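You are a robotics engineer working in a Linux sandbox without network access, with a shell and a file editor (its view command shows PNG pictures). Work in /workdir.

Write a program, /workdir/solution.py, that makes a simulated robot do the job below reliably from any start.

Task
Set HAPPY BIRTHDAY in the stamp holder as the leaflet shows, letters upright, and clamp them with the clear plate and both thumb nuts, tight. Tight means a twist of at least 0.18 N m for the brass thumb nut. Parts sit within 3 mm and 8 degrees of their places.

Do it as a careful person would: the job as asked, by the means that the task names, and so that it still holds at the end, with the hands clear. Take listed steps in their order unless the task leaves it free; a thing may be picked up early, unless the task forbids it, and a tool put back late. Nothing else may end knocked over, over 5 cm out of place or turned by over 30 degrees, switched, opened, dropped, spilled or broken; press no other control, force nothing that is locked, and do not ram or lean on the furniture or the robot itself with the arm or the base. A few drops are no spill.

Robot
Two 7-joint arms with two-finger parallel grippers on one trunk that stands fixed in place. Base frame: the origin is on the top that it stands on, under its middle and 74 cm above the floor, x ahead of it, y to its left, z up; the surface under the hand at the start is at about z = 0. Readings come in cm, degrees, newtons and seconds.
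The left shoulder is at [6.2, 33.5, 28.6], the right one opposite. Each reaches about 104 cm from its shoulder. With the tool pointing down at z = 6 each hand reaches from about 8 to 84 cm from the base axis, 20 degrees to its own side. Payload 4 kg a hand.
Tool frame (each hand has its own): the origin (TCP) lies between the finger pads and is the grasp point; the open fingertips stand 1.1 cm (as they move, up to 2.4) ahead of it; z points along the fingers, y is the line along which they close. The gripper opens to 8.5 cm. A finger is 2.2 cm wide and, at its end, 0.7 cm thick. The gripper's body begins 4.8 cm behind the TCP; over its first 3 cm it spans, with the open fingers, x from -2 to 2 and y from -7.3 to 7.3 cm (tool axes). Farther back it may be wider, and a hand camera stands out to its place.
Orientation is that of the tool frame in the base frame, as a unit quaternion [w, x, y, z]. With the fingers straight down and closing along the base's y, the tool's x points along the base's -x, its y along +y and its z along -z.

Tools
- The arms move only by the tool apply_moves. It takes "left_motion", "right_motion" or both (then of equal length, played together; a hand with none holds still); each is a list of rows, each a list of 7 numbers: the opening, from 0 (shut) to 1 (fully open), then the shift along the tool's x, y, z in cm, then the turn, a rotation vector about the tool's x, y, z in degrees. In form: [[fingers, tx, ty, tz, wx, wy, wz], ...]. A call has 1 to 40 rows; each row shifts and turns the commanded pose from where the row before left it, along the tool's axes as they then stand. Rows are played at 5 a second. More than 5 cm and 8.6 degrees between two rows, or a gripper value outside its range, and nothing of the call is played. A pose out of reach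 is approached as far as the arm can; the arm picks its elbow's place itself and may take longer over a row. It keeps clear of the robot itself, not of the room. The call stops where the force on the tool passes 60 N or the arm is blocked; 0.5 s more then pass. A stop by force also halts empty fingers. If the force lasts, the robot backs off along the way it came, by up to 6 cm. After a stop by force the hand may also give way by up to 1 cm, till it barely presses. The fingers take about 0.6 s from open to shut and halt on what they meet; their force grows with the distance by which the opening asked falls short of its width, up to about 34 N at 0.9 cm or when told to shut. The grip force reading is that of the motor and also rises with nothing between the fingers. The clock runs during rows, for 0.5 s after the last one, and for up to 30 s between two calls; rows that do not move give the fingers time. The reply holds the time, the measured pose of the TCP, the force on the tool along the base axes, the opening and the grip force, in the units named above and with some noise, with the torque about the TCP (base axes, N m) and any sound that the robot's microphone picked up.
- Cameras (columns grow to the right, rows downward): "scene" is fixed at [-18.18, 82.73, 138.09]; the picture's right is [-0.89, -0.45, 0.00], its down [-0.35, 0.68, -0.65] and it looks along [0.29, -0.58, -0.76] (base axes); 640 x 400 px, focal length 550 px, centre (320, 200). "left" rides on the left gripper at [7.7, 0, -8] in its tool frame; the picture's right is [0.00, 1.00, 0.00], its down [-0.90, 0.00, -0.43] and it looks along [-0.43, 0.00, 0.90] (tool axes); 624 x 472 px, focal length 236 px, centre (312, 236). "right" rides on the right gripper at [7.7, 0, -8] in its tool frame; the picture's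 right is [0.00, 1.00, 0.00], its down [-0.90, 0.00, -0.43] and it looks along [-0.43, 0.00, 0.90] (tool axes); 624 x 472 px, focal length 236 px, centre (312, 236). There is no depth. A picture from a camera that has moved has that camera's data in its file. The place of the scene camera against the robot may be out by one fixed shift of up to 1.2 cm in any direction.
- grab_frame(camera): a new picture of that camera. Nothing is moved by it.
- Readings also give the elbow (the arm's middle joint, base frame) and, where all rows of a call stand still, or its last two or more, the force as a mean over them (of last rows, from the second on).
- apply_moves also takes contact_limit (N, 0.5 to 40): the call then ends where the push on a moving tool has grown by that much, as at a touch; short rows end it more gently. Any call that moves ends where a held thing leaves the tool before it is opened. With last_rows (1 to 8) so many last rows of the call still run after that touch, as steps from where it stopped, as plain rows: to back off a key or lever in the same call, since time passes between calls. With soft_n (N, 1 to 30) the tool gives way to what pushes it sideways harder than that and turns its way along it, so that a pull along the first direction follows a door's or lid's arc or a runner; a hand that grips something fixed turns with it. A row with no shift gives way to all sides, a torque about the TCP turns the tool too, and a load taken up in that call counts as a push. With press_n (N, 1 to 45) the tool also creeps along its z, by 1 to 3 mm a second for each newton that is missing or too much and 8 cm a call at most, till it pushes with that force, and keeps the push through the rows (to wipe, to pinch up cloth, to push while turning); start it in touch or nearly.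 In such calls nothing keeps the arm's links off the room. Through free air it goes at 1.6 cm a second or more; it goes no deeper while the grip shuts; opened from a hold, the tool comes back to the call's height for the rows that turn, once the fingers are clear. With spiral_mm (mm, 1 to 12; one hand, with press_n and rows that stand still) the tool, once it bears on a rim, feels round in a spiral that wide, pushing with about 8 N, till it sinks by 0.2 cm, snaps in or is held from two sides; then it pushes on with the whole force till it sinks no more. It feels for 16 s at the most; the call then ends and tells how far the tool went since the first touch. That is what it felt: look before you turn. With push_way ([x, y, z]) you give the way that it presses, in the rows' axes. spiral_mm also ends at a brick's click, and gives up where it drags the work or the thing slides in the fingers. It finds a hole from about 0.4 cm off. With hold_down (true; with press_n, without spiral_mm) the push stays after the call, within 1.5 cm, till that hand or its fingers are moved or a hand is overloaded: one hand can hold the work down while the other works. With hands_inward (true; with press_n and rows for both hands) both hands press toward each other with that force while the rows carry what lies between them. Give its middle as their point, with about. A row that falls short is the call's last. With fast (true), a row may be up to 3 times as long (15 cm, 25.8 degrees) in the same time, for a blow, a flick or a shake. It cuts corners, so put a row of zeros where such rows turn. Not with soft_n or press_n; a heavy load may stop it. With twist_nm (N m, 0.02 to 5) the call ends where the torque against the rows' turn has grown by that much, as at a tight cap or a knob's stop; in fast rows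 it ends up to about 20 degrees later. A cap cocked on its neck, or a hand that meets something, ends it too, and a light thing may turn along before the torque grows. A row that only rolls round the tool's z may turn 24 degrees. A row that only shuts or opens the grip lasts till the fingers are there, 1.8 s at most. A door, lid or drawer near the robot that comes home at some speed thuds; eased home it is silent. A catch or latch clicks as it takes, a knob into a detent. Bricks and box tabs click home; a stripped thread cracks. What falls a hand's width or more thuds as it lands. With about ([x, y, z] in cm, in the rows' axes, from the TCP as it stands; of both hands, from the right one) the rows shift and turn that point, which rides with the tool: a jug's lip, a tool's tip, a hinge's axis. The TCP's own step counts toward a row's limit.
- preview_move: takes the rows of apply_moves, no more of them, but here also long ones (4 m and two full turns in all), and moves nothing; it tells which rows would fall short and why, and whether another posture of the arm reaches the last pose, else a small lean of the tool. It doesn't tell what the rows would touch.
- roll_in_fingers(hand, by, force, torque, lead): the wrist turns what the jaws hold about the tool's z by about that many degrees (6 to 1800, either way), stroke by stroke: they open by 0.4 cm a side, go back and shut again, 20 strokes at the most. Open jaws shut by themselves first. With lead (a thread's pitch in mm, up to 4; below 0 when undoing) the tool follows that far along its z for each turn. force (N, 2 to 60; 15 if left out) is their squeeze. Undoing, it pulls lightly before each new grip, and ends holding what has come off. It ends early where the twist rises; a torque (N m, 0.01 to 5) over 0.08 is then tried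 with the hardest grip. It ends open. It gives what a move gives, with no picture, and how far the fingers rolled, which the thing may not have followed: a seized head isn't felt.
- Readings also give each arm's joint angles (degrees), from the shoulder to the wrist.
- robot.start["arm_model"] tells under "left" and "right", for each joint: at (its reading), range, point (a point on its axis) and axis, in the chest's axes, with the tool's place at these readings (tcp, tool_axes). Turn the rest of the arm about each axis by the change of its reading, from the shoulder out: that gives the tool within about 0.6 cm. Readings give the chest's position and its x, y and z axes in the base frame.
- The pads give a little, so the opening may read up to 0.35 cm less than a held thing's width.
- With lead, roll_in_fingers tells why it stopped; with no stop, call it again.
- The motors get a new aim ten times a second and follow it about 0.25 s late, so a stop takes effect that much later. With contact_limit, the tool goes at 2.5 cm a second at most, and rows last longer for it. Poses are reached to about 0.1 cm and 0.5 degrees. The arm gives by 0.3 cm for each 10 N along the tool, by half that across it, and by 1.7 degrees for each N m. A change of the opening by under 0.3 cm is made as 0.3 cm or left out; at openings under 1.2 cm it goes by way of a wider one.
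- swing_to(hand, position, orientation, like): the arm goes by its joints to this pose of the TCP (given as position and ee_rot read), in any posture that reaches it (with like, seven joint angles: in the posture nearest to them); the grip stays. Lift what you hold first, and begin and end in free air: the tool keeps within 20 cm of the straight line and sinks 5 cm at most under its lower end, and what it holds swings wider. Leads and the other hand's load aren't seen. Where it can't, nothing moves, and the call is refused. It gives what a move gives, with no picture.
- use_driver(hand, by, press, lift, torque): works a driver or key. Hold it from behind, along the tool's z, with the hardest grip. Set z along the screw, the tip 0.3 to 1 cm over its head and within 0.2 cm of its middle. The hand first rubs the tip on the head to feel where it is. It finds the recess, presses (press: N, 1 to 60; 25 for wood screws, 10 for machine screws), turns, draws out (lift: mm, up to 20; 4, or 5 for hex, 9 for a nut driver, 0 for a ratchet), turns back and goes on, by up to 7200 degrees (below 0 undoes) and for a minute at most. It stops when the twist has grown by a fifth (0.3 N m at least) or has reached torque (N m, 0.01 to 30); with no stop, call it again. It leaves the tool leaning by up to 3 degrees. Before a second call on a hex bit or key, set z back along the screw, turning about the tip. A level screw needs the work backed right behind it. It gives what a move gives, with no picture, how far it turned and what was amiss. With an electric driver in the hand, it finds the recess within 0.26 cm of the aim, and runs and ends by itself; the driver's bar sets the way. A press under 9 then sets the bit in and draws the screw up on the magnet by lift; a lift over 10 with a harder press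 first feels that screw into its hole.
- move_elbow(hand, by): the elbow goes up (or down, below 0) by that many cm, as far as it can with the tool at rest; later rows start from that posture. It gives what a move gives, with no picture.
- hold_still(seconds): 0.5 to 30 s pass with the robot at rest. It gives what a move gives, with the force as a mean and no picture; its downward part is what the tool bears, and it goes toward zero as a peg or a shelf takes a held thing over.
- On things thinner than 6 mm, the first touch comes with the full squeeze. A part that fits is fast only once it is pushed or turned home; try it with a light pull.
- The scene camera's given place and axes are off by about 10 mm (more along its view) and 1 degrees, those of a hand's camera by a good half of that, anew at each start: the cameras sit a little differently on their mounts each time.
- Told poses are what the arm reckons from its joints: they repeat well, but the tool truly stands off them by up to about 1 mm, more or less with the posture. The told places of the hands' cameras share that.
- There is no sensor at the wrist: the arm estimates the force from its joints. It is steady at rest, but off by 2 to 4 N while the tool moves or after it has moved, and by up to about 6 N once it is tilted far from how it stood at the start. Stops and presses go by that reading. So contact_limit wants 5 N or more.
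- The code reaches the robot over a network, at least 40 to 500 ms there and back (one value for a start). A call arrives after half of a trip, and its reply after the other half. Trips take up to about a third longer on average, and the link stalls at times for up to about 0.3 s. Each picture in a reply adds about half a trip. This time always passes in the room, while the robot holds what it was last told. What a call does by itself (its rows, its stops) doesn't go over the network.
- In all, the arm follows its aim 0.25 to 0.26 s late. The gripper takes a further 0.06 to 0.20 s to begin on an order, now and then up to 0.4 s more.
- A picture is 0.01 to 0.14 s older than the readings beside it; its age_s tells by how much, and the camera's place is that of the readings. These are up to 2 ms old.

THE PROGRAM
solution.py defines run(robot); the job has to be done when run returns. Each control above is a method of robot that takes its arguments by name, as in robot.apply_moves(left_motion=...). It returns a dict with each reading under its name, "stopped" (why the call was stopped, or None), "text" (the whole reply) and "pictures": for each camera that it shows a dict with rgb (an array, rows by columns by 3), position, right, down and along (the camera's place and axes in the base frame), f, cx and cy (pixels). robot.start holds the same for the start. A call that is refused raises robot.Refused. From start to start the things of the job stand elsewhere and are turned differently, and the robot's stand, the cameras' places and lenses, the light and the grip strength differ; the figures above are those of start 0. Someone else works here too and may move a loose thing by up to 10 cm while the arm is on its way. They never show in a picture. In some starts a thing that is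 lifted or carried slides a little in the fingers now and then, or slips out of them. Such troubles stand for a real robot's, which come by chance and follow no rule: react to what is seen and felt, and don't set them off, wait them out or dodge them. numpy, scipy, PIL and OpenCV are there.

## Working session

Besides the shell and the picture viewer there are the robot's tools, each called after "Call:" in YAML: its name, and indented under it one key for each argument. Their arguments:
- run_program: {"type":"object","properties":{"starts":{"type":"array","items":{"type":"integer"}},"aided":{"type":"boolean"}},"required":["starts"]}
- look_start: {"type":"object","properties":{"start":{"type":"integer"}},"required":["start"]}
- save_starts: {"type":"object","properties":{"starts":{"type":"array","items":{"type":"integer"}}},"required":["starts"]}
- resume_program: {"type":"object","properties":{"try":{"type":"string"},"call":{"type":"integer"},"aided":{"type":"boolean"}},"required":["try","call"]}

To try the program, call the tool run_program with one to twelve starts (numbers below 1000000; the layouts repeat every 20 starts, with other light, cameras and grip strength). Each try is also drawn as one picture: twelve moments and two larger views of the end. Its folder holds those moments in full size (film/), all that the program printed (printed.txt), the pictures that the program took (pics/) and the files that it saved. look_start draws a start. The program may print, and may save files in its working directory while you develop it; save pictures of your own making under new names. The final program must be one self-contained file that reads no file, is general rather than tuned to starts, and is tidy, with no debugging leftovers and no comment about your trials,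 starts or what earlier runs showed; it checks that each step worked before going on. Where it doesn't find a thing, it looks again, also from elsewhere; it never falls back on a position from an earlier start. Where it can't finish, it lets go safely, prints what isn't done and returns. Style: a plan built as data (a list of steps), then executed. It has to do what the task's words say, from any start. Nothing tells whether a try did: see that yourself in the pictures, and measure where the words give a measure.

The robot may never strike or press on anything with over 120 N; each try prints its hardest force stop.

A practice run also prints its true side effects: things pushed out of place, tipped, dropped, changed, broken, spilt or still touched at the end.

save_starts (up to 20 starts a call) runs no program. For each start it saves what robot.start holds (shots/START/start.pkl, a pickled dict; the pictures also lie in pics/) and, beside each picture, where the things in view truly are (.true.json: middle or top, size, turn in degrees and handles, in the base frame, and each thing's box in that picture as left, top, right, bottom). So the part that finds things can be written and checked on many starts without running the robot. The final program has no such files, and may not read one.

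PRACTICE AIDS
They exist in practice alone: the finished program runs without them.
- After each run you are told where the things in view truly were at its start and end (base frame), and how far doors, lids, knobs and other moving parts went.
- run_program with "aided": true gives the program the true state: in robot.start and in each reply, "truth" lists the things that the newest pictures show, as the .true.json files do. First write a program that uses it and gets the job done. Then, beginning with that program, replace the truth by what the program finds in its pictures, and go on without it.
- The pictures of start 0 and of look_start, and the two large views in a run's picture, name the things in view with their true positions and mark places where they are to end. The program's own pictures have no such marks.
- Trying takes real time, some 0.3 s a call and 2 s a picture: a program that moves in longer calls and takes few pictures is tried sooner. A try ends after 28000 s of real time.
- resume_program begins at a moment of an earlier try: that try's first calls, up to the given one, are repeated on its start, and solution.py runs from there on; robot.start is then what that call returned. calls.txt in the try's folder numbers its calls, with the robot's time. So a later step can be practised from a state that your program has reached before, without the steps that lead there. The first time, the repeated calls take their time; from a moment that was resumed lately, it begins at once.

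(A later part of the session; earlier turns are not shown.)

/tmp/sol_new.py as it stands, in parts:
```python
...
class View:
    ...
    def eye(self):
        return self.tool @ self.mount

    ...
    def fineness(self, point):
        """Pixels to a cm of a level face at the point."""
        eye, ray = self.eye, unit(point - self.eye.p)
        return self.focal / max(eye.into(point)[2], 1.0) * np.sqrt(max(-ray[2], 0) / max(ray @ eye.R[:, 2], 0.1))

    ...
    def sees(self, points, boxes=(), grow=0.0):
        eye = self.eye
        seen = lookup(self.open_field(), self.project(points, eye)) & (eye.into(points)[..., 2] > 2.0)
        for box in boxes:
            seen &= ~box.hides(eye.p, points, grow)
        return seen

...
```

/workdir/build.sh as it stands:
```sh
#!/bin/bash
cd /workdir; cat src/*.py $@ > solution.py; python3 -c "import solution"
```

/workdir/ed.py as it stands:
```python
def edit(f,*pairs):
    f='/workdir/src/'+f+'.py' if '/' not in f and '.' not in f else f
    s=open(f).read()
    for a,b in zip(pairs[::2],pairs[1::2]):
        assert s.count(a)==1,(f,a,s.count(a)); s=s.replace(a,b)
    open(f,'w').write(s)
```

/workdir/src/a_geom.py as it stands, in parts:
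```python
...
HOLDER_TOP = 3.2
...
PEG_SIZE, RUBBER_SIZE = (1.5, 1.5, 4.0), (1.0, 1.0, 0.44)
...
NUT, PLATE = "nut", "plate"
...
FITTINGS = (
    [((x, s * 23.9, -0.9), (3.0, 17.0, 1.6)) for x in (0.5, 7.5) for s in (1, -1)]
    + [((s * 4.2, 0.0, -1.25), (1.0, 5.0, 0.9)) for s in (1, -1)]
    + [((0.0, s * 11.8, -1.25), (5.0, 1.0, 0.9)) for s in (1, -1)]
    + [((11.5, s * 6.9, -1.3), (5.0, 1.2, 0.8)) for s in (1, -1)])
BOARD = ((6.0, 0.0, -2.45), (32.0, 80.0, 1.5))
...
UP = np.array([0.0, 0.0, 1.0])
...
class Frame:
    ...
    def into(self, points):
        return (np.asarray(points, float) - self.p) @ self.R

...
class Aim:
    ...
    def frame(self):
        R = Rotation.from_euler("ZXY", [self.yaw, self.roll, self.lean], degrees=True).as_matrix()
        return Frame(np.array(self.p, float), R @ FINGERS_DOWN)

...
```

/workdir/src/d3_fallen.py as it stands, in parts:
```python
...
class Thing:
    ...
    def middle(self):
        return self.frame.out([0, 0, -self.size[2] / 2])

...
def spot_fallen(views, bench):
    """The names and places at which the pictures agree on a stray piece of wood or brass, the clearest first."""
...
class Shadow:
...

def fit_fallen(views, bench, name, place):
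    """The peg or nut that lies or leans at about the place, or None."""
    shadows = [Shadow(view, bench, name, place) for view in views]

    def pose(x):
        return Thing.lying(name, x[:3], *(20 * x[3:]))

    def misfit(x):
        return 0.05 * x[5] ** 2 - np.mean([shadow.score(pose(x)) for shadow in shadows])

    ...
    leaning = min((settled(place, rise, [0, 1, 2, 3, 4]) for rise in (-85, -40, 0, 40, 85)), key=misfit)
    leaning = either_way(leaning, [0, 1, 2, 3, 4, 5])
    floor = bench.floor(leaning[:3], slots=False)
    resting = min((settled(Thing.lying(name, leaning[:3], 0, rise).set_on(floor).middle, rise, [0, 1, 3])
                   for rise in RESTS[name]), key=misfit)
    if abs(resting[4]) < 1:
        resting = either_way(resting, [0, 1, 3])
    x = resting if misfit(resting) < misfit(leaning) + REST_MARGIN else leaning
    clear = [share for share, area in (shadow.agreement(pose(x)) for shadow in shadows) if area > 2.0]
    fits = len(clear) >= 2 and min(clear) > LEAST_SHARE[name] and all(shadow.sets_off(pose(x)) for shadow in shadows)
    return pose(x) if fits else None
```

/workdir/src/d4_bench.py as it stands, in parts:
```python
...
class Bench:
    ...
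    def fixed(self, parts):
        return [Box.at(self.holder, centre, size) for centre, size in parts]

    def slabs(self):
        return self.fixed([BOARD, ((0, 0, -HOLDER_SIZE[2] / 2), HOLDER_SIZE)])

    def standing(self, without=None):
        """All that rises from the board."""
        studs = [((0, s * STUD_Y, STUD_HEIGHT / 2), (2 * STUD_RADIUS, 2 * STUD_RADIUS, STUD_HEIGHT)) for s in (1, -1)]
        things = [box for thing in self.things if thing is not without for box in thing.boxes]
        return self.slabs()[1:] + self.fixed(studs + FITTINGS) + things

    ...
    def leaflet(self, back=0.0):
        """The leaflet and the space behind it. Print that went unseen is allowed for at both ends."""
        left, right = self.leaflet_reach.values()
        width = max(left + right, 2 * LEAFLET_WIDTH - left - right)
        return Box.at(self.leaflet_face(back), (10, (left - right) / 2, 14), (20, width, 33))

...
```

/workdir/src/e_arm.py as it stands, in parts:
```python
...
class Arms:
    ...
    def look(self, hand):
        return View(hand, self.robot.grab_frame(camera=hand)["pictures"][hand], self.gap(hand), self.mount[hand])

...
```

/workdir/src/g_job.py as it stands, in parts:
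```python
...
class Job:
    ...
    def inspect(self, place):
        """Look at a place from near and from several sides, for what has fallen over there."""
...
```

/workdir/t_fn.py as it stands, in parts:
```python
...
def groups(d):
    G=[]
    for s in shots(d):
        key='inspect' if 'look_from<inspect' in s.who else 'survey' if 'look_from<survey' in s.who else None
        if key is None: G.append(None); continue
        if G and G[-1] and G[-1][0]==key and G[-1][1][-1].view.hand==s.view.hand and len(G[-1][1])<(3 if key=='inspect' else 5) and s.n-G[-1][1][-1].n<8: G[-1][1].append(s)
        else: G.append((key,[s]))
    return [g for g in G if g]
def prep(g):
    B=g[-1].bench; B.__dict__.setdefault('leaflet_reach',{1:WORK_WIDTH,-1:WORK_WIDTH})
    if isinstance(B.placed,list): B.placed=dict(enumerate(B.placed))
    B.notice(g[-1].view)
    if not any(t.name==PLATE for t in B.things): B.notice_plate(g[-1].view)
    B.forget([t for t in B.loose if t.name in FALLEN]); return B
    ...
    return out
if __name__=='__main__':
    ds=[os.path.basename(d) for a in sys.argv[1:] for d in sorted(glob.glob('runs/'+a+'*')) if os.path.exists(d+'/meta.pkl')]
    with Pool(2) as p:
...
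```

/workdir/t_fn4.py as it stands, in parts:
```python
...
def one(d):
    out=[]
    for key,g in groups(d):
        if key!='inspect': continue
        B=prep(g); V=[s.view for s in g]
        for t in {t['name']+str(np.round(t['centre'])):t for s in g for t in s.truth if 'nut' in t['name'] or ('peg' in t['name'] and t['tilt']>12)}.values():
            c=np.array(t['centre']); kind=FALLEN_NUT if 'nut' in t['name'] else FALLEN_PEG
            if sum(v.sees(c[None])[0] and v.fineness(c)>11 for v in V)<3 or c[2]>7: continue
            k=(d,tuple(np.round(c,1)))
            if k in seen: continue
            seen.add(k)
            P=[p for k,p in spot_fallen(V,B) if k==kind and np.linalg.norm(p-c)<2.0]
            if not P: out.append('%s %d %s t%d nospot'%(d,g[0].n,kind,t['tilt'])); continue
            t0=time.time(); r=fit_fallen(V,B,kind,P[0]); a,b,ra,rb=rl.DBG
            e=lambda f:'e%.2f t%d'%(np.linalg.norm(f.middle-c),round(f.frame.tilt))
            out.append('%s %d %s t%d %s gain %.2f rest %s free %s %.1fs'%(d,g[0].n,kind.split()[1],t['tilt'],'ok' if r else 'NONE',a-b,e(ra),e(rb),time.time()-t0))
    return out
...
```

```bash
cd /workdir && export OMP_NUM_THREADS=1 && cat > t_fn5.py <<'E'
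"""rest vs leaning for every fallen thing in any group"""
from t_fn import *
import rl, inspect as _i
src=open('/workdir/src/d3_fallen.py').read()
src=src[src.index('def fit_fallen'):].replace("    clear = [","    global DBG; DBG = (misfit(resting), misfit(leaning), pose(resting), pose(leaning))\n    clear = [")
exec(src)
def one(d):
    out=[]
    for key,g in groups(d):
        B=None; V=[s.view for s in g]
        for t in {t['name']+str(np.round(t['centre'])):t for s in g for t in s.truth if ('peg' in t['name'] or 'nut' in t['name']) and t['tilt']>12}.values():
            c=np.array(t['centre']); kind=FALLEN_NUT if 'nut' in t['name'] else FALLEN_PEG
            if sum(v.sees(c[None])[0] and v.fineness(c)>7 for v in V)<2 or c[2]>7: continue
            B=B or prep(g)
            P=[p for k,p in spot_fallen(V,B) if k==kind and np.linalg.norm(p-c)<2.0]
            if not P: out.append('%s %d %s t%d nospot'%(d,g[0].n,kind,t['tilt'])); continue
            near=sorted((v for v in V if v.sees(P[0][None])[0]),key=lambda v:np.linalg.norm(v.eye.p-P[0]))[:4]
            r=fit_fallen(near,B,kind,P[0]); a,b,ra,rb=DBG
            e=lambda f:'e%.2f t%d z%.2f'%(np.linalg.norm(f.middle-c),round(f.frame.tilt),f.middle[2])
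            out.append('%s %s%d %s t%d at %s %s gain %.2f (%.2f) rest %s free %s'%(d,key[0],g[0].n,kind.split()[1],t['tilt'],B.holder.into(c+3.2*UP).round(1),'ok' if r else 'NONE',a-b,b,e(ra),e(rb)))
    return out
if __name__=='__main__':
    ds=[os.path.basename(d) for a in sys.argv[1:] for d in sorted(glob.glob('runs/'+a+'*')) if os.path.exists(d+'/meta.pkl')]
    with Pool(2) as p:
        for o in p.imap(one,ds):
            for l in o: print(l,flush=True)
E
time python3 t_fn5.py 019 021 015 016_start2007 013 | cut -c1-170
```

```text
019_start3000 s23 peg t65 at [24.  18.   1.3] ok gain 1.09 (-7.17) rest e0.60 t90 z0.73 free e0.12 t69 z1.26
019_start3000 i146 peg t65 at [24.  18.   1.3] ok gain 0.48 (-5.78) rest e0.63 t90 z0.73 free e0.19 t78 z1.41
019_start3000 i167 peg t90 at [19.  18.5  2.3] ok gain 0.02 (-6.28) rest e0.10 t90 z2.23 free e0.07 t91 z2.30
019_start3001 s51 peg t54 at [ 23.6 -16.7   2.5] ok gain 2.74 (-7.54) rest e1.78 t90 z0.79 free e0.12 t54 z2.61
019_start3001 i104 peg t54 at [ 23.7 -16.7   2.5] ok gain 2.44 (-4.84) rest e1.79 t90 z0.78 free e0.15 t59 z2.65
019_start3001 i126 peg t90 at [19.1  3.9  2.3] ok gain 0.08 (-6.71) rest e0.05 t90 z2.28 free e0.14 t92 z2.43
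019_start3001 i153 peg t90 at [  4.5 -45.8   0.8] ok gain 0.08 (-6.49) rest e0.20 t90 z0.78 free e0.20 t93 z0.74
019_start3001 i173 peg t90 at [ 18.9 -30.    2.3] ok gain 0.06 (-6.53) rest e0.17 t90 z2.28 free e0.17 t92 z2.31
019_start3006 s23 peg t90 at [ 4.6 31.4  2.3] ok gain 0.03 (-5.96) rest e0.11 t90 z2.26 free e0.13 t92 z2.27
019_start3006 i235 peg t90 at [ 4.6 31.5  2.3] ok gain 0.03 (-6.60) rest e0.13 t90 z2.22 free e0.11 t91 z2.26
019_start3006 i255 peg t90 at [16.1 24.   2.3] ok gain 0.07 (-6.92) rest e0.10 t90 z2.22 free e0.05 t89 z2.34
019_start3011 s23 peg t90 at [ 4.5 13.6  2.3] ok gain 0.31 (-6.58) rest e0.16 t90 z2.29 free e0.25 t96 z2.52
019_start3011 i108 peg t90 at [ 4.5 13.8  2.3] ok gain 0.24 (-6.88) rest e0.20 t90 z2.22 free e0.20 t93 z2.44
015_start0 s23 peg t65 at [24.1 18.   1.3] ok gain 0.91 (-7.34) rest e0.56 t90 z0.76 free e0.18 t70 z1.22
015_start0 i144 peg t65 at [24.1 18.   1.3] ok gain 0.53 (-5.69) rest e0.60 t90 z0.75 free e0.27 t78 z1.42
015_start0 i164 peg t90 at [19.1 20.3  2.3] ok gain 0.03 (-6.45) rest e0.07 t90 z2.25 free e0.04 t91 z2.31
015_start1 s54 peg t54 at [ 23.7 -16.5   2.5] ok gain 2.76 (-7.70) rest e1.80 t90 z0.76 free e0.21 t55 z2.67
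015_start1 i107 peg t54 at [ 23.7 -16.5   2.5] ok gain 2.24 (-4.92) rest e1.78 t90 z0.78 free e0.15 t59 z2.60
015_start1 i129 peg t90 at [19.   3.9  2.3] ok gain 0.08 (-7.17) rest e0.09 t90 z2.28 free e0.15 t90 z2.44
015_start1 i156 peg t90 at [  4.7 -45.6   0.8] ok gain 0.09 (-6.51) rest e0.14 t90 z0.78 free e0.16 t85 z0.80
015_start1 i176 peg t90 at [ 19.1 -30.1   2.3] ok gain 0.05 (-6.43) rest e0.14 t90 z2.28 free e0.14 t90 z2.34
015_start11 s23 peg t90 at [ 4.4 13.6  2.3] ok gain 0.29 (-6.97) rest e0.08 t90 z2.23 free e0.15 t97 z2.43
015_start11 i108 peg t90 at [ 4.4 13.6  2.4] ok gain 0.23 (-6.84) rest e0.16 t90 z2.17 free e0.08 t93 z2.37
015_start6 s23 peg t90 at [ 4.5 31.4  2.3] ok gain 0.05 (-6.32) rest e0.07 t90 z2.25 free e0.09 t92 z2.27
015_start6 i235 peg t90 at [ 4.8 31.2  2.3] ok gain 0.07 (-5.43) rest e0.05 t90 z2.27 free e0.10 t91 z2.21
015_start6 i255 peg t90 at [19.  30.   2.3] ok gain 0.02 (-6.98) rest e0.07 t90 z2.27 free e0.05 t87 z2.32
013_start0 s23 peg t65 at [24.1 18.   1.3] ok gain 0.84 (-7.26) rest e0.53 t90 z0.80 free e0.05 t57 z1.32
013_start0 i144 peg t65 at [24.1 18.   1.2] ok gain 0.45 (-5.95) rest e0.58 t90 z0.80 free e0.23 t77 z1.36
013_start0 i166 peg t90 at [19.  16.3  2.2] ok gain 0.01 (-6.45) rest e0.04 t90 z2.30 free e0.04 t92 z2.32
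013_start1 s54 peg t54 at [ 23.7 -16.5   2.5] ok gain 2.79 (-7.71) rest e1.81 t90 z0.75 free e0.14 t55 z2.60
013_start1 i107 peg t54 at [ 23.7 -16.5   2.5] ok gain 2.26 (-4.91) rest e1.80 t90 z0.76 free e0.15 t58 z2.62
013_start1 i131 peg t90 at [19.1 14.   2.3] ok gain 0.06 (-6.66) rest e0.11 t90 z2.26 free e0.13 t92 z2.39
013_start1 i162 peg t90 at [  4.7 -45.7   0.8] ok gain 0.12 (-6.74) rest e0.14 t90 z0.76 free e0.18 t84 z0.81
013_start1 i195 peg t90 at [  6.2 -54.2   0.8] ok gain 0.17 (-8.19) rest e0.11 t90 z0.76 free e0.10 t89 z0.80
013_start1 i204 peg t90 at [  6.2 -54.2   0.8] ok gain 0.15 (-8.19) rest e0.12 t90 z0.76 free e0.13 t90 z0.76
013_start1 i213 peg t90 at [  6.2 -54.2   0.8] ok gain 0.16 (-8.23) rest e0.14 t90 z0.76 free e0.12 t88 z0.88
013_start1 i222 peg t90 at [  6.2 -54.2   0.8] ok gain 0.18 (-8.27) rest e0.12 t90 z0.76 free e0.11 t89 z0.81
013_start1 i231 peg t90 at [  6.2 -54.2   0.8] ok gain 0.18 (-8.20) rest e0.12 t90 z0.76 free e0.11 t89 z0.84
013_start1 i240 peg t90 at [  6.2 -54.2   0.8] ok gain 0.14 (-8.18) rest e0.14 t90 z0.76 free e0.12 t90 z0.85
013_start1 i249 peg t90 at [  6.2 -54.2   0.8] ok gain 0.16 (-8.23) rest e0.12 t90 z0.76 free e0.13 t90 z0.76
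013_start11 s23 peg t90 at [ 4.4 13.6  2.3] ok gain 0.21 (-6.62) rest e0.06 t90 z2.26 free e0.14 t97 z2.43
013_start11 i108 peg t90 at [ 4.4 13.6  2.3] ok gain 0.21 (-6.84) rest e0.10 t90 z2.21 free e0.13 t93 z2.43
013_start11 i119 peg t90 at [ 4.4 13.6  2.3] ok gain 0.15 (-6.81) rest e0.12 t90 z2.21 free e0.09 t92 z2.39
013_start11 i130 peg t90 at [ 4.4 13.6  2.3] ok gain 0.21 (-6.79) rest e0.10 t90 z2.21 free e0.13 t91 z2.42
013_start11 i141 peg t90 at [ 4.4 13.6  2.3] ok gain 0.15 (-6.81) rest e0.11 t90 z2.21 free e0.08 t93 z2.38
013_start11 i152 peg t90 at [ 4.4 13.6  2.3] ok gain 0.19 (-6.78) rest e0.11 t90 z2.21 free e0.11 t92 z2.41
013_start11 i163 peg t90 at [ 4.4 13.6  2.3] ok gain 0.15 (-6.85) rest e0.11 t90 z2.21 free e0.07 t92 z2.36
013_start11 i174 peg t90 at [ 4.4 13.6  2.3] ok gain 0.19 (-6.83) rest e0.10 t90 z2.21 free e0.11 t91 z2.41
013_start11 i185 peg t90 at [ 4.4 13.6  2.3] ok gain 0.17 (-6.80) rest e0.11 t90 z2.21 free e0.10 t91 z2.40
013_start6 s23 peg t90 at [ 4.4 31.4  2.3] ok gain 0.09 (-7.03) rest e0.05 t90 z2.25 free e0.09 t92 z2.36
013_start6 i234 peg t90 at [ 4.9 31.2  2.4] ok gain 0.04 (-5.33) rest e0.13 t90 z2.18 free e0.08 t92 z2.23
013_start6 i243 peg t90 at [ 4.9 31.2  2.4] ok gain 0.05 (-5.69) rest e0.13 t90 z2.18 free e0.06 t91 z2.24
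013_start6 i252 peg t90 at [ 4.9 31.2  2.4] ok gain 0.06 (-5.62) rest e0.12 t90 z2.18 free e0.04 t91 z2.27
013_start6 i261 peg t90 at [ 4.9 31.2  2.4] ok gain 0.05 (-5.31) rest e0.12 t90 z2.18 free e0.06 t91 z2.24
013_start6 i270 peg t90 at [ 4.9 31.2  2.4] ok gain 0.07 (-5.68) rest e0.12 t90 z2.18 free e0.04 t92 z2.26
013_start6 i279 peg t90 at [ 4.9 31.2  2.4] ok gain 0.04 (-5.69) rest e0.13 t90 z2.18 free e0.09 t91 z2.21
013_start6 i288 peg t90 at [ 4.9 31.2  2.4] ok gain 0.06 (-5.29) rest e0.12 t90 z2.18 free e0.06 t91 z2.24
013_start6 i297 peg t90 at [ 4.9 31.2  2.4] ok gain 0.04 (-5.25) rest e0.12 t90 z2.18 free e0.07 t93 z2.24
013_start9 i153 peg t90 at [11.6 25.3  2.3] ok gain 0.05 (-6.62) rest e0.18 t90 z2.24 free e0.16 t91 z2.31
013_start9 i162 peg t90 at [11.6 25.3  2.3] ok gain 0.05 (-6.07) rest e0.13 t90 z2.24 free e0.09 t96 z2.31
real	1m2.668s
user	1m57.016s
sys	0m1.980s
```

```bash
cd /workdir && export OMP_NUM_THREADS=1 && python3 - <<'E'
from ed import edit
edit('d3_fallen',
"REST_MARGIN = 0.5                                                 # square cm by which a leaning pose must fit better",
"REST_MARGIN = 0.3                                                 # square cm by which a leaning pose must fit better")
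edit('a_geom',
"BOARD = ((6.0, 0.0, -2.45), (32.0, 80.0, 1.5))\n",
"BOARD, TABLE = ((6.0, 0.0, -2.45), (32.0, 80.0, 1.5)), ((0.0, 0.0, -HOLDER_TOP - 10), (200.0, 200.0, 20.0))\n")
edit('d4_bench',
"""        return [self.leaflet(back), self.slabs()[0], *self.standing(without),
                *self.fixed([((0, 0, -HOLDER_TOP - 10), (200, 200, 20)), *walls])]
""",
"""        return [self.leaflet(back), *self.standing(without), *self.fixed([BOARD, TABLE, *walls])]
""",
"self.slabs() + self.fixed(FITTINGS)) < 0:","self.slabs() + self.fixed([TABLE, *FITTINGS])) < 0:")
E
./build.sh; python3 unused.py; awk 'length>120{print FILENAME": "FNR}' src/*.py; cat unused.py; time python3 t_cov.py 0 60 | tail -15
```

```text
def __matmul__
def __add__
121 2153
[] 8
src/d3_fallen.py: 67
src/d4_bench.py: 49
src/g_job.py: 236
import ast,re,collections
src=open('solution.py').read(); tree=ast.parse(src)
words=collections.Counter(re.findall(r'[A-Za-z_][A-Za-z_0-9]*',src))
for node in ast.walk(tree):
    if isinstance(node,(ast.FunctionDef,ast.ClassDef)) and words[node.name]<2: print('def',node.name)
    if isinstance(node,ast.FunctionDef):
        body=[n for n in ast.walk(node) if isinstance(n,ast.Name)]
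        loads={n.id for n in body if isinstance(n.ctx,ast.Load)}
        for n in {n.id for n in body if isinstance(n.ctx,ast.Store)}|{a.arg for a in node.args.args}:
            if n not in loads and n not in('_','self'): print('local',node.name,n)
for node in tree.body:
    if isinstance(node,ast.Assign):
        for n in ast.walk(node.targets[0]):
            if isinstance(n,ast.Name) and words[n.id]<2: print('const',n.id)
    if isinstance(node,(ast.Import,ast.ImportFrom)):
        for a in node.names:
            if words[a.asname or a.name]<2: print('import',a.name)
print(max(map(len,src.split('\n'))),src.count('\n'))
print(re.findall(r'\n{4,}.*',src), len(re.findall(r'[^\n]\n\n(?:def|class|@|# ---)',src)))
ok  8 L8 H[22.  3.] k13 nut r-90 at [-9.6 -1.8  2.4] hd92: clearr2.0 downl1.5 upl1.8 20s
NO  20 L0 H[27. -7.] k13 nut r0 at [-11.1 -34.5   1.3] hd-4: NONE 0s
NO  31 L11 H[22. -2.] k6 peg r0 at [-12.4 -38.6   0.8] hd63: NONE 0s
NO  43 L3 H[22.  8.] k5 peg r0 at [-13.2  29.2   0.8] hd-148: NONE 0s
fallen peg 40 42 mean 3.7s
fallen nut 17 18 mean 2.2s
real	1m38.900s
user	3m14.301s
sys	0m0.096s
```

```bash
cd /workdir && python3 - <<'E'
from ed import edit
edit('d3_fallen',
"""    filled, around = (cv2.morphologyEx(image, cv2.MORPH_CLOSE, np.ones((21, 21))) for image in (brass, view.rgb[..., 0]))
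""",
"""    filled, around = (cv2.morphologyEx(image, cv2.MORPH_CLOSE, np.ones((21, 21)))
                      for image in (brass, view.rgb[..., 0]))
""")
edit('d4_bench',
"""    def near(self, place, distance, *names):
        return [thing for thing in self.loose if thing.name in names and np.linalg.norm(thing.middle - place) < distance]
""",
"""    def near(self, place, radius, *names):
        return [thing for thing in self.loose if thing.name in names and np.linalg.norm(thing.middle - place) < radius]
""")
edit('g_job',
"""        if way.goal.tilt > 45 or thing.name == PLATE:
            self.bench.loose.append(thing)
        elif thing.size != PEG_SIZE or not self.bench.near(thing.middle, 1.5, *(t.name for t in self.look(way.hand)[1])):
            self.inspect(thing.middle)
""",
"""        if way.goal.tilt > 45 or thing.name == PLATE:
            self.bench.loose.append(thing)
            return
        shown = self.look(way.hand)[1] if thing.size == PEG_SIZE else []
        if all(np.linalg.norm(other.middle - thing.middle) > 1.5 for other in shown):
            self.inspect(thing.middle)
""")
E
./build.sh; python3 unused.py; cat dev.sh; cat src/e_arm.py
```

```text
def __matmul__
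def __add__
120 2156
[] 8
#!/bin/bash
# ./dev.sh [stop title prefix] [run dir] [call]   build with the logging wrapper
cd /workdir; cat src/*.py dev_proxy.py > solution.py
[ -n "$1" ] && echo "STOP_AT = '$1'" >> solution.py
[ -n "$2" ] && python3 - >> solution.py <<PY
import pickle,base64
print("STATE = %r" % base64.b64encode(pickle.load(open("runs/$2/meta.pkl","rb"))["states"][$3]).decode())
PY
python3 -c "import solution"


# ---------------------------------------------------------------- the arms

JOINT_STEP = 10.5                                  # up to this much a row, the arm turns its joints as little as it can
BRISK = dict(stride=8.0, swing=15.0, fast=True)


class Arms:
    """Both arms: where they are told to be, and the calls that move them."""

    def __init__(self, robot):
        self.robot, self.reply = robot, robot.start
        self.model = {hand: {key: np.array(value) for key, value in robot.start["arm_model"][hand].items()}
                      for hand in HANDS}
        self.chest = Frame(np.array(robot.start["chest position"], float))
        self.shoulder = {hand: self.chest.out(self.model[hand]["point"][1]) for hand in HANDS}
        self.sense = {hand: np.sign(self.model[hand]["axis"][[0, 6], 2]) for hand in HANDS}
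        self.elbow_bound = self.shoulder["right"][1] - 8.0          # the least y that an elbow may have
        self.opening = {hand: self.gap(hand) for hand in HANDS}
        self.mount = {hand: CAMERA_MOUNT for hand in HANDS}
        self.aim = {hand: self.here(hand) for hand in HANDS}

    # ---- readings

    def tool(self, hand):
        w, x, y, z = self.reply[hand + "_ee_rot"]
        return Frame(np.array(self.reply[hand + "_position"], float), Rotation.from_quat([x, y, z, w]).as_matrix())

    def joints(self, hand):
        return np.array(self.reply[hand + "_joint angles"], float)

    def gap(self, hand):
        return self.reply[hand + "_finger_gap"]

    def here(self, hand):
        """The measured pose; the last joint settles the yaw's number of whole turns."""
        tool = self.tool(hand)
        return Aim.of(tool, azimuth(self.reach(hand, tool)) + self.sense[hand][1] * self.joints(hand)[6])

    def look(self, hand):
        return View(hand, self.robot.grab_frame(camera=hand)["pictures"][hand], self.gap(hand), self.mount[hand])

    def note(self, hand, reply, goal=None):
        """Take in a reply, and tell whether the goal was reached. The commanded pose is
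        only known by reckoning, so it is drawn toward the measured one."""
        self.reply = reply
        here = self.aim[hand] = self.here(hand)
        if goal is None or reply["stopped"] or here.differs(goal, 0.7, 2.5):
            return False
        self.aim[hand] = goal.toward(here, np.clip(np.linalg.norm(here.p - goal.p) / 0.2, 0.3, 1.0))
        return True

    # ---- postures

    def reach(self, hand, tool):
        """From the shoulder to the wrist."""
        return tool.p - WRIST_TO_TCP * tool.R[:, 2] - self.shoulder[hand]

    def aim_for(self, hand, tool):
        """A tool frame as the aim that twists the wrist least."""
        return Aim.of(tool, azimuth(self.reach(hand, tool)) + 25 * SIDE[hand])

    def strain(self, hand, aim):
        """How near a pose brings the arm to its limits, with the elbow on top: 0 is at ease, 1 is at an end.
        A twist that would make the arm swing its elbow outward is allowed less."""
        tool = aim.frame
        reach = self.reach(hand, tool)
        length = np.linalg.norm(reach)
        if not 24.8 < length < 72.0:
            return 9.0
        along = (length ** 2 + UPPER_ARM ** 2 - FOREARM ** 2) / (2 * length)
        elbow = unit(reach) * along + unit(square_to(UP, reach)) * np.sqrt(UPPER_ARM ** 2 - along ** 2)
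        bend = angle_between(reach - elbow, tool.R[:, 2])
        plain = aim.yaw - azimuth(reach)
        twist = SIDE[hand] * (plain + wrap(azimuth(tool.R.T @ (reach - elbow)) - plain))
        elbow, wrist = self.shoulder[hand] + elbow, self.shoulder[hand] + reach
        links = np.array([elbow, (elbow + wrist) / 2, wrist, (wrist + tool.p) / 2])[:, None, :2]
        body = np.linalg.norm(links - [self.chest.p[:2], self.shoulder[OTHER[hand]][:2]], axis=2).min()
        slant = np.clip(-aim.lean - 20, 0, 20) / 20              # a hand that leans far back can't avoid much twist
        return max(0.0, (twist - 105 - 18 * slant) / 60, (-twist - 90 - 48 * slant) / 35,
                   (bend - 95) / 20, (30 - bend) / 22,
                   (29 - length) / 4.2, (length - 66) / 6, (self.elbow_bound + 6 - elbow[1]) / 6, (19 - body) / 5,
                   (8 - wrist[0]) / 8)

    def skeleton(self, hand, joints):
        """The tool's frame at some joint angles, and a point on each joint's axis and its direction."""
        model, moved, points, axes = self.model[hand], self.chest, [], []
        for point, axis, change in zip(model["point"], unit(model["axis"]), joints - model["at"]):
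            points.append(moved.out(point))
            axes.append(moved.R @ axis)
            R = spin(axis * change)
            moved = moved @ Frame(point - R @ point, R)
        return moved @ Frame(model["tcp"], model["tool_axes"].T), np.array(points), np.array(axes)

    def nearest_joints(self, hand, joints, goal):
        """The joint angles that bring the tool to a frame close by."""
        for _ in range(2):
            tool, points, axes = self.skeleton(hand, joints)
            miss = np.r_[(goal.p - tool.p) / 100, Rotation.from_matrix(goal.R @ tool.R.T).as_rotvec()]
            jacobian = np.vstack([np.cross(axes, tool.p - points).T / 100, axes.T])
            joints = joints + np.clip(np.degrees(np.linalg.lstsq(jacobian, miss, rcond=1e-3)[0]), -12, 12)
        return joints

    def elbow(self, hand, joints):
        """The elbow's place, and how far it has swung from the top about the line from shoulder to wrist."""
        _, shoulder, _, elbow, _, wrist, _ = self.skeleton(hand, joints)[1]
        return elbow, angle_between(square_to(elbow - shoulder, wrist - shoulder), square_to(UP, wrist - shoulder))

    def strays(self, hand, joints):
        """Whether a posture is one that raising the elbow should mend."""
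        place, swung = self.elbow(hand, joints)
        return (place[1] < self.elbow_bound or swung > 40 or abs(joints[2]) > 62
                or swung > 12 and (abs(joints[5]) > 108 or np.abs(joints[[0, 4, 6]]).max() > 150))

    def raise_elbow(self, hand):
        """Bring the elbow back on top. An arm that is bent over backward is swung round, if it is high up."""
        aim, joints = self.aim[hand], self.joints(hand)
        try:
            if joints[1] < 0 and abs(joints[2]) > 45 and aim.p[2] > 22:
                outward = azimuth(self.reach(hand, aim.frame))
                first, last = self.sense[hand] * (outward, aim.yaw - outward)
                self.note(hand, self.robot.swing_to(
                    hand=hand, position=self.reply[hand + "_position"], orientation=self.reply[hand + "_ee_rot"],
                    like=np.array([first, 15, 0, joints[3], 0, joints[5], last]).tolist()))
            elif self.elbow(hand, joints)[1] > 3 or abs(joints[2]) > 25:
                self.note(hand, self.robot.move_elbow(hand=hand, by=15), aim)
        except self.robot.Refused:
            pass

    # ---- moves

    def foresee(self, hand, path, stride, swing):
        """The poses of the rows that lead along a path, and the joint angles that the arm will have at each."""
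        aims, postures, joints = [], [], self.joints(hand)
        for start, end in zip([self.aim[hand], *path], path):
            track = [joints]
            shares = np.linspace(0, 1, 3 * step_count(start, end, stride, swing) + 1)
            for share in shares[1:]:
                joints = self.nearest_joints(hand, joints, start.toward(end, share).frame)
                track.append(joints)
            clock = np.r_[0, np.cumsum(np.maximum(np.abs(np.diff(track, axis=0)).max(1) / JOINT_STEP, 1 / 3))]
            for share in np.interp(np.linspace(0, clock[-1], int(np.ceil(clock[-1] - 1e-6)) + 1)[1:], clock, shares):
                aims.append(start.toward(end, share))
                postures.append(track[np.abs(shares - share).argmin()])
        return aims, postures

    def motion(self, hand, aims):
        """The rows from the commanded pose through the aims, as an argument for a call."""
        rows, opening = [], float(np.clip(self.opening[hand] / FULL_GAP, 0, 1))
        for before, after in zip([self.aim[hand], *aims], aims):
            step = before.frame.inverse() @ after.frame
            rows.append([opening, *step.p.tolist(), *Rotation.from_matrix(step.R).as_rotvec(degrees=True).tolist()])
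        return {hand + "_motion": rows}

    def can_follow(self, hand, path):
        try:
            reply = self.robot.preview_move(**self.motion(hand, list(steps_along([self.aim[hand], *path], 40, 60))))
        except self.robot.Refused:
            return False
        return "fall short" not in reply["text"]

    def move(self, hand, *path, gap=None, stride=4.8, swing=8.3, **options):
        """Follow a path, and raise the elbow wherever it would stray. Tells whether the hand got to the end."""
        self.opening[hand] = self.opening[hand] if gap is None else gap
        raised = False
        while path:
            aims, postures = self.foresee(hand, path, stride, swing)
            count = next((k for k, joints in enumerate(postures[:40]) if self.strays(hand, joints)), 40)
            if count < 40 and not raised:
                self.raise_elbow(hand)
                raised = True
                continue
            count = max(count, 3)
            elbows = [self.elbow(hand, joints)[0][1] for joints in [self.joints(hand), *postures[:count]]]
            if min(elbows) < min(elbows[0] - 0.5, self.elbow_bound - 1.5):
                raise Trouble(f"the {hand} elbow would come too near the wall")
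            reply = self.robot.apply_moves(**self.motion(hand, aims[:count]), **options)
            if not self.note(hand, reply, aims[:count][-1]):
                return False
            path, raised = aims[count:], False
        return True

    def go(self, hand, *path, **options):
        """Follow a path through free air."""
        if not self.move(hand, *path, **options):
            raise Trouble(f"the {hand} hand did not get where it was sent: {self.reply['stopped'] or 'it fell short'}")

    def grip(self, hand, gap):
        self.opening[hand] = gap
        self.reply = self.robot.apply_moves(**{hand + "_motion": [[gap / FULL_GAP, 0, 0, 0, 0, 0, 0]]})
        return self.gap(hand)

    def feel(self, hand, width):
        """Press straight down lightly and feel round in a spiral of some width for the way in."""
        rows = {hand + "_motion": [[self.opening[hand] / FULL_GAP, 0, 0, 0, 0, 0, 0]] * 3}
        down = (-self.tool(hand).R[2]).tolist()
        self.note(hand, self.robot.apply_moves(**rows, press_n=8, spiral_mm=10 * width, push_way=down))

    def screw(self, hand, angle):
        """Turn the nut between the fingers down its thread. Gives the angle made, and whether the twist rose."""
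        self.note(hand, self.robot.roll_in_fingers(hand=hand, by=angle, lead=10 * THREAD_LEAD, torque=SNUG))
        self.opening[hand] = self.gap(hand)
        return self.reply["fingers rolled"], "rose to the torque" in self.reply["text"]

    def wring(self, hand, angle):
        """Turn the nut between the fingers with the hardest grip, and let go. When it stands, the pads ride over
        its corners and their gap swings. Gives the twist that it bore then, or 0 if it turned all the way."""
        start, twists = self.aim[hand], []
        gaps = [self.grip(hand, 0.0)]
        for turned in np.arange(8.0, angle, 8.0):
            self.go(hand, Aim(self.aim[hand].p, start.yaw - turned), stride=2.0, swing=5.0)
            gaps.append(self.gap(hand))
            twists.append(self.reply[hand + "_moment"][2])
            stands = np.abs(np.diff(gaps[-10:])).sum() > 0.6
            if stands:
                break
        self.grip(hand, NUT_GAP)
        return (max(twists[-9:]) - self.reply[hand + "_moment"][2]) * stands


def step_count(start, end, stride, swing):
    angle = np.hypot(end.yaw - start.yaw, end.lean - start.lean) + abs(end.roll - start.roll)
    return int(np.ceil(max(1, np.linalg.norm(end.p - start.p) / stride - 1e-6, angle / swing - 1e-6)))


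def steps_along(path, stride, swing):
    """Poses along a path, after its first one, no farther apart than a stride and a swing."""
    for start, end in zip(path, path[1:]):
        count = step_count(start, end, stride, swing)
        yield from (start.toward(end, (k + 1) / count) for k in range(count))
```

```bash
cd /workdir && ./build.sh && md5sum solution.py && cp solution.py solution_v2.txt
```

```text
b1406d4f00e499ddf4d9125d00bd1933  solution.py
```

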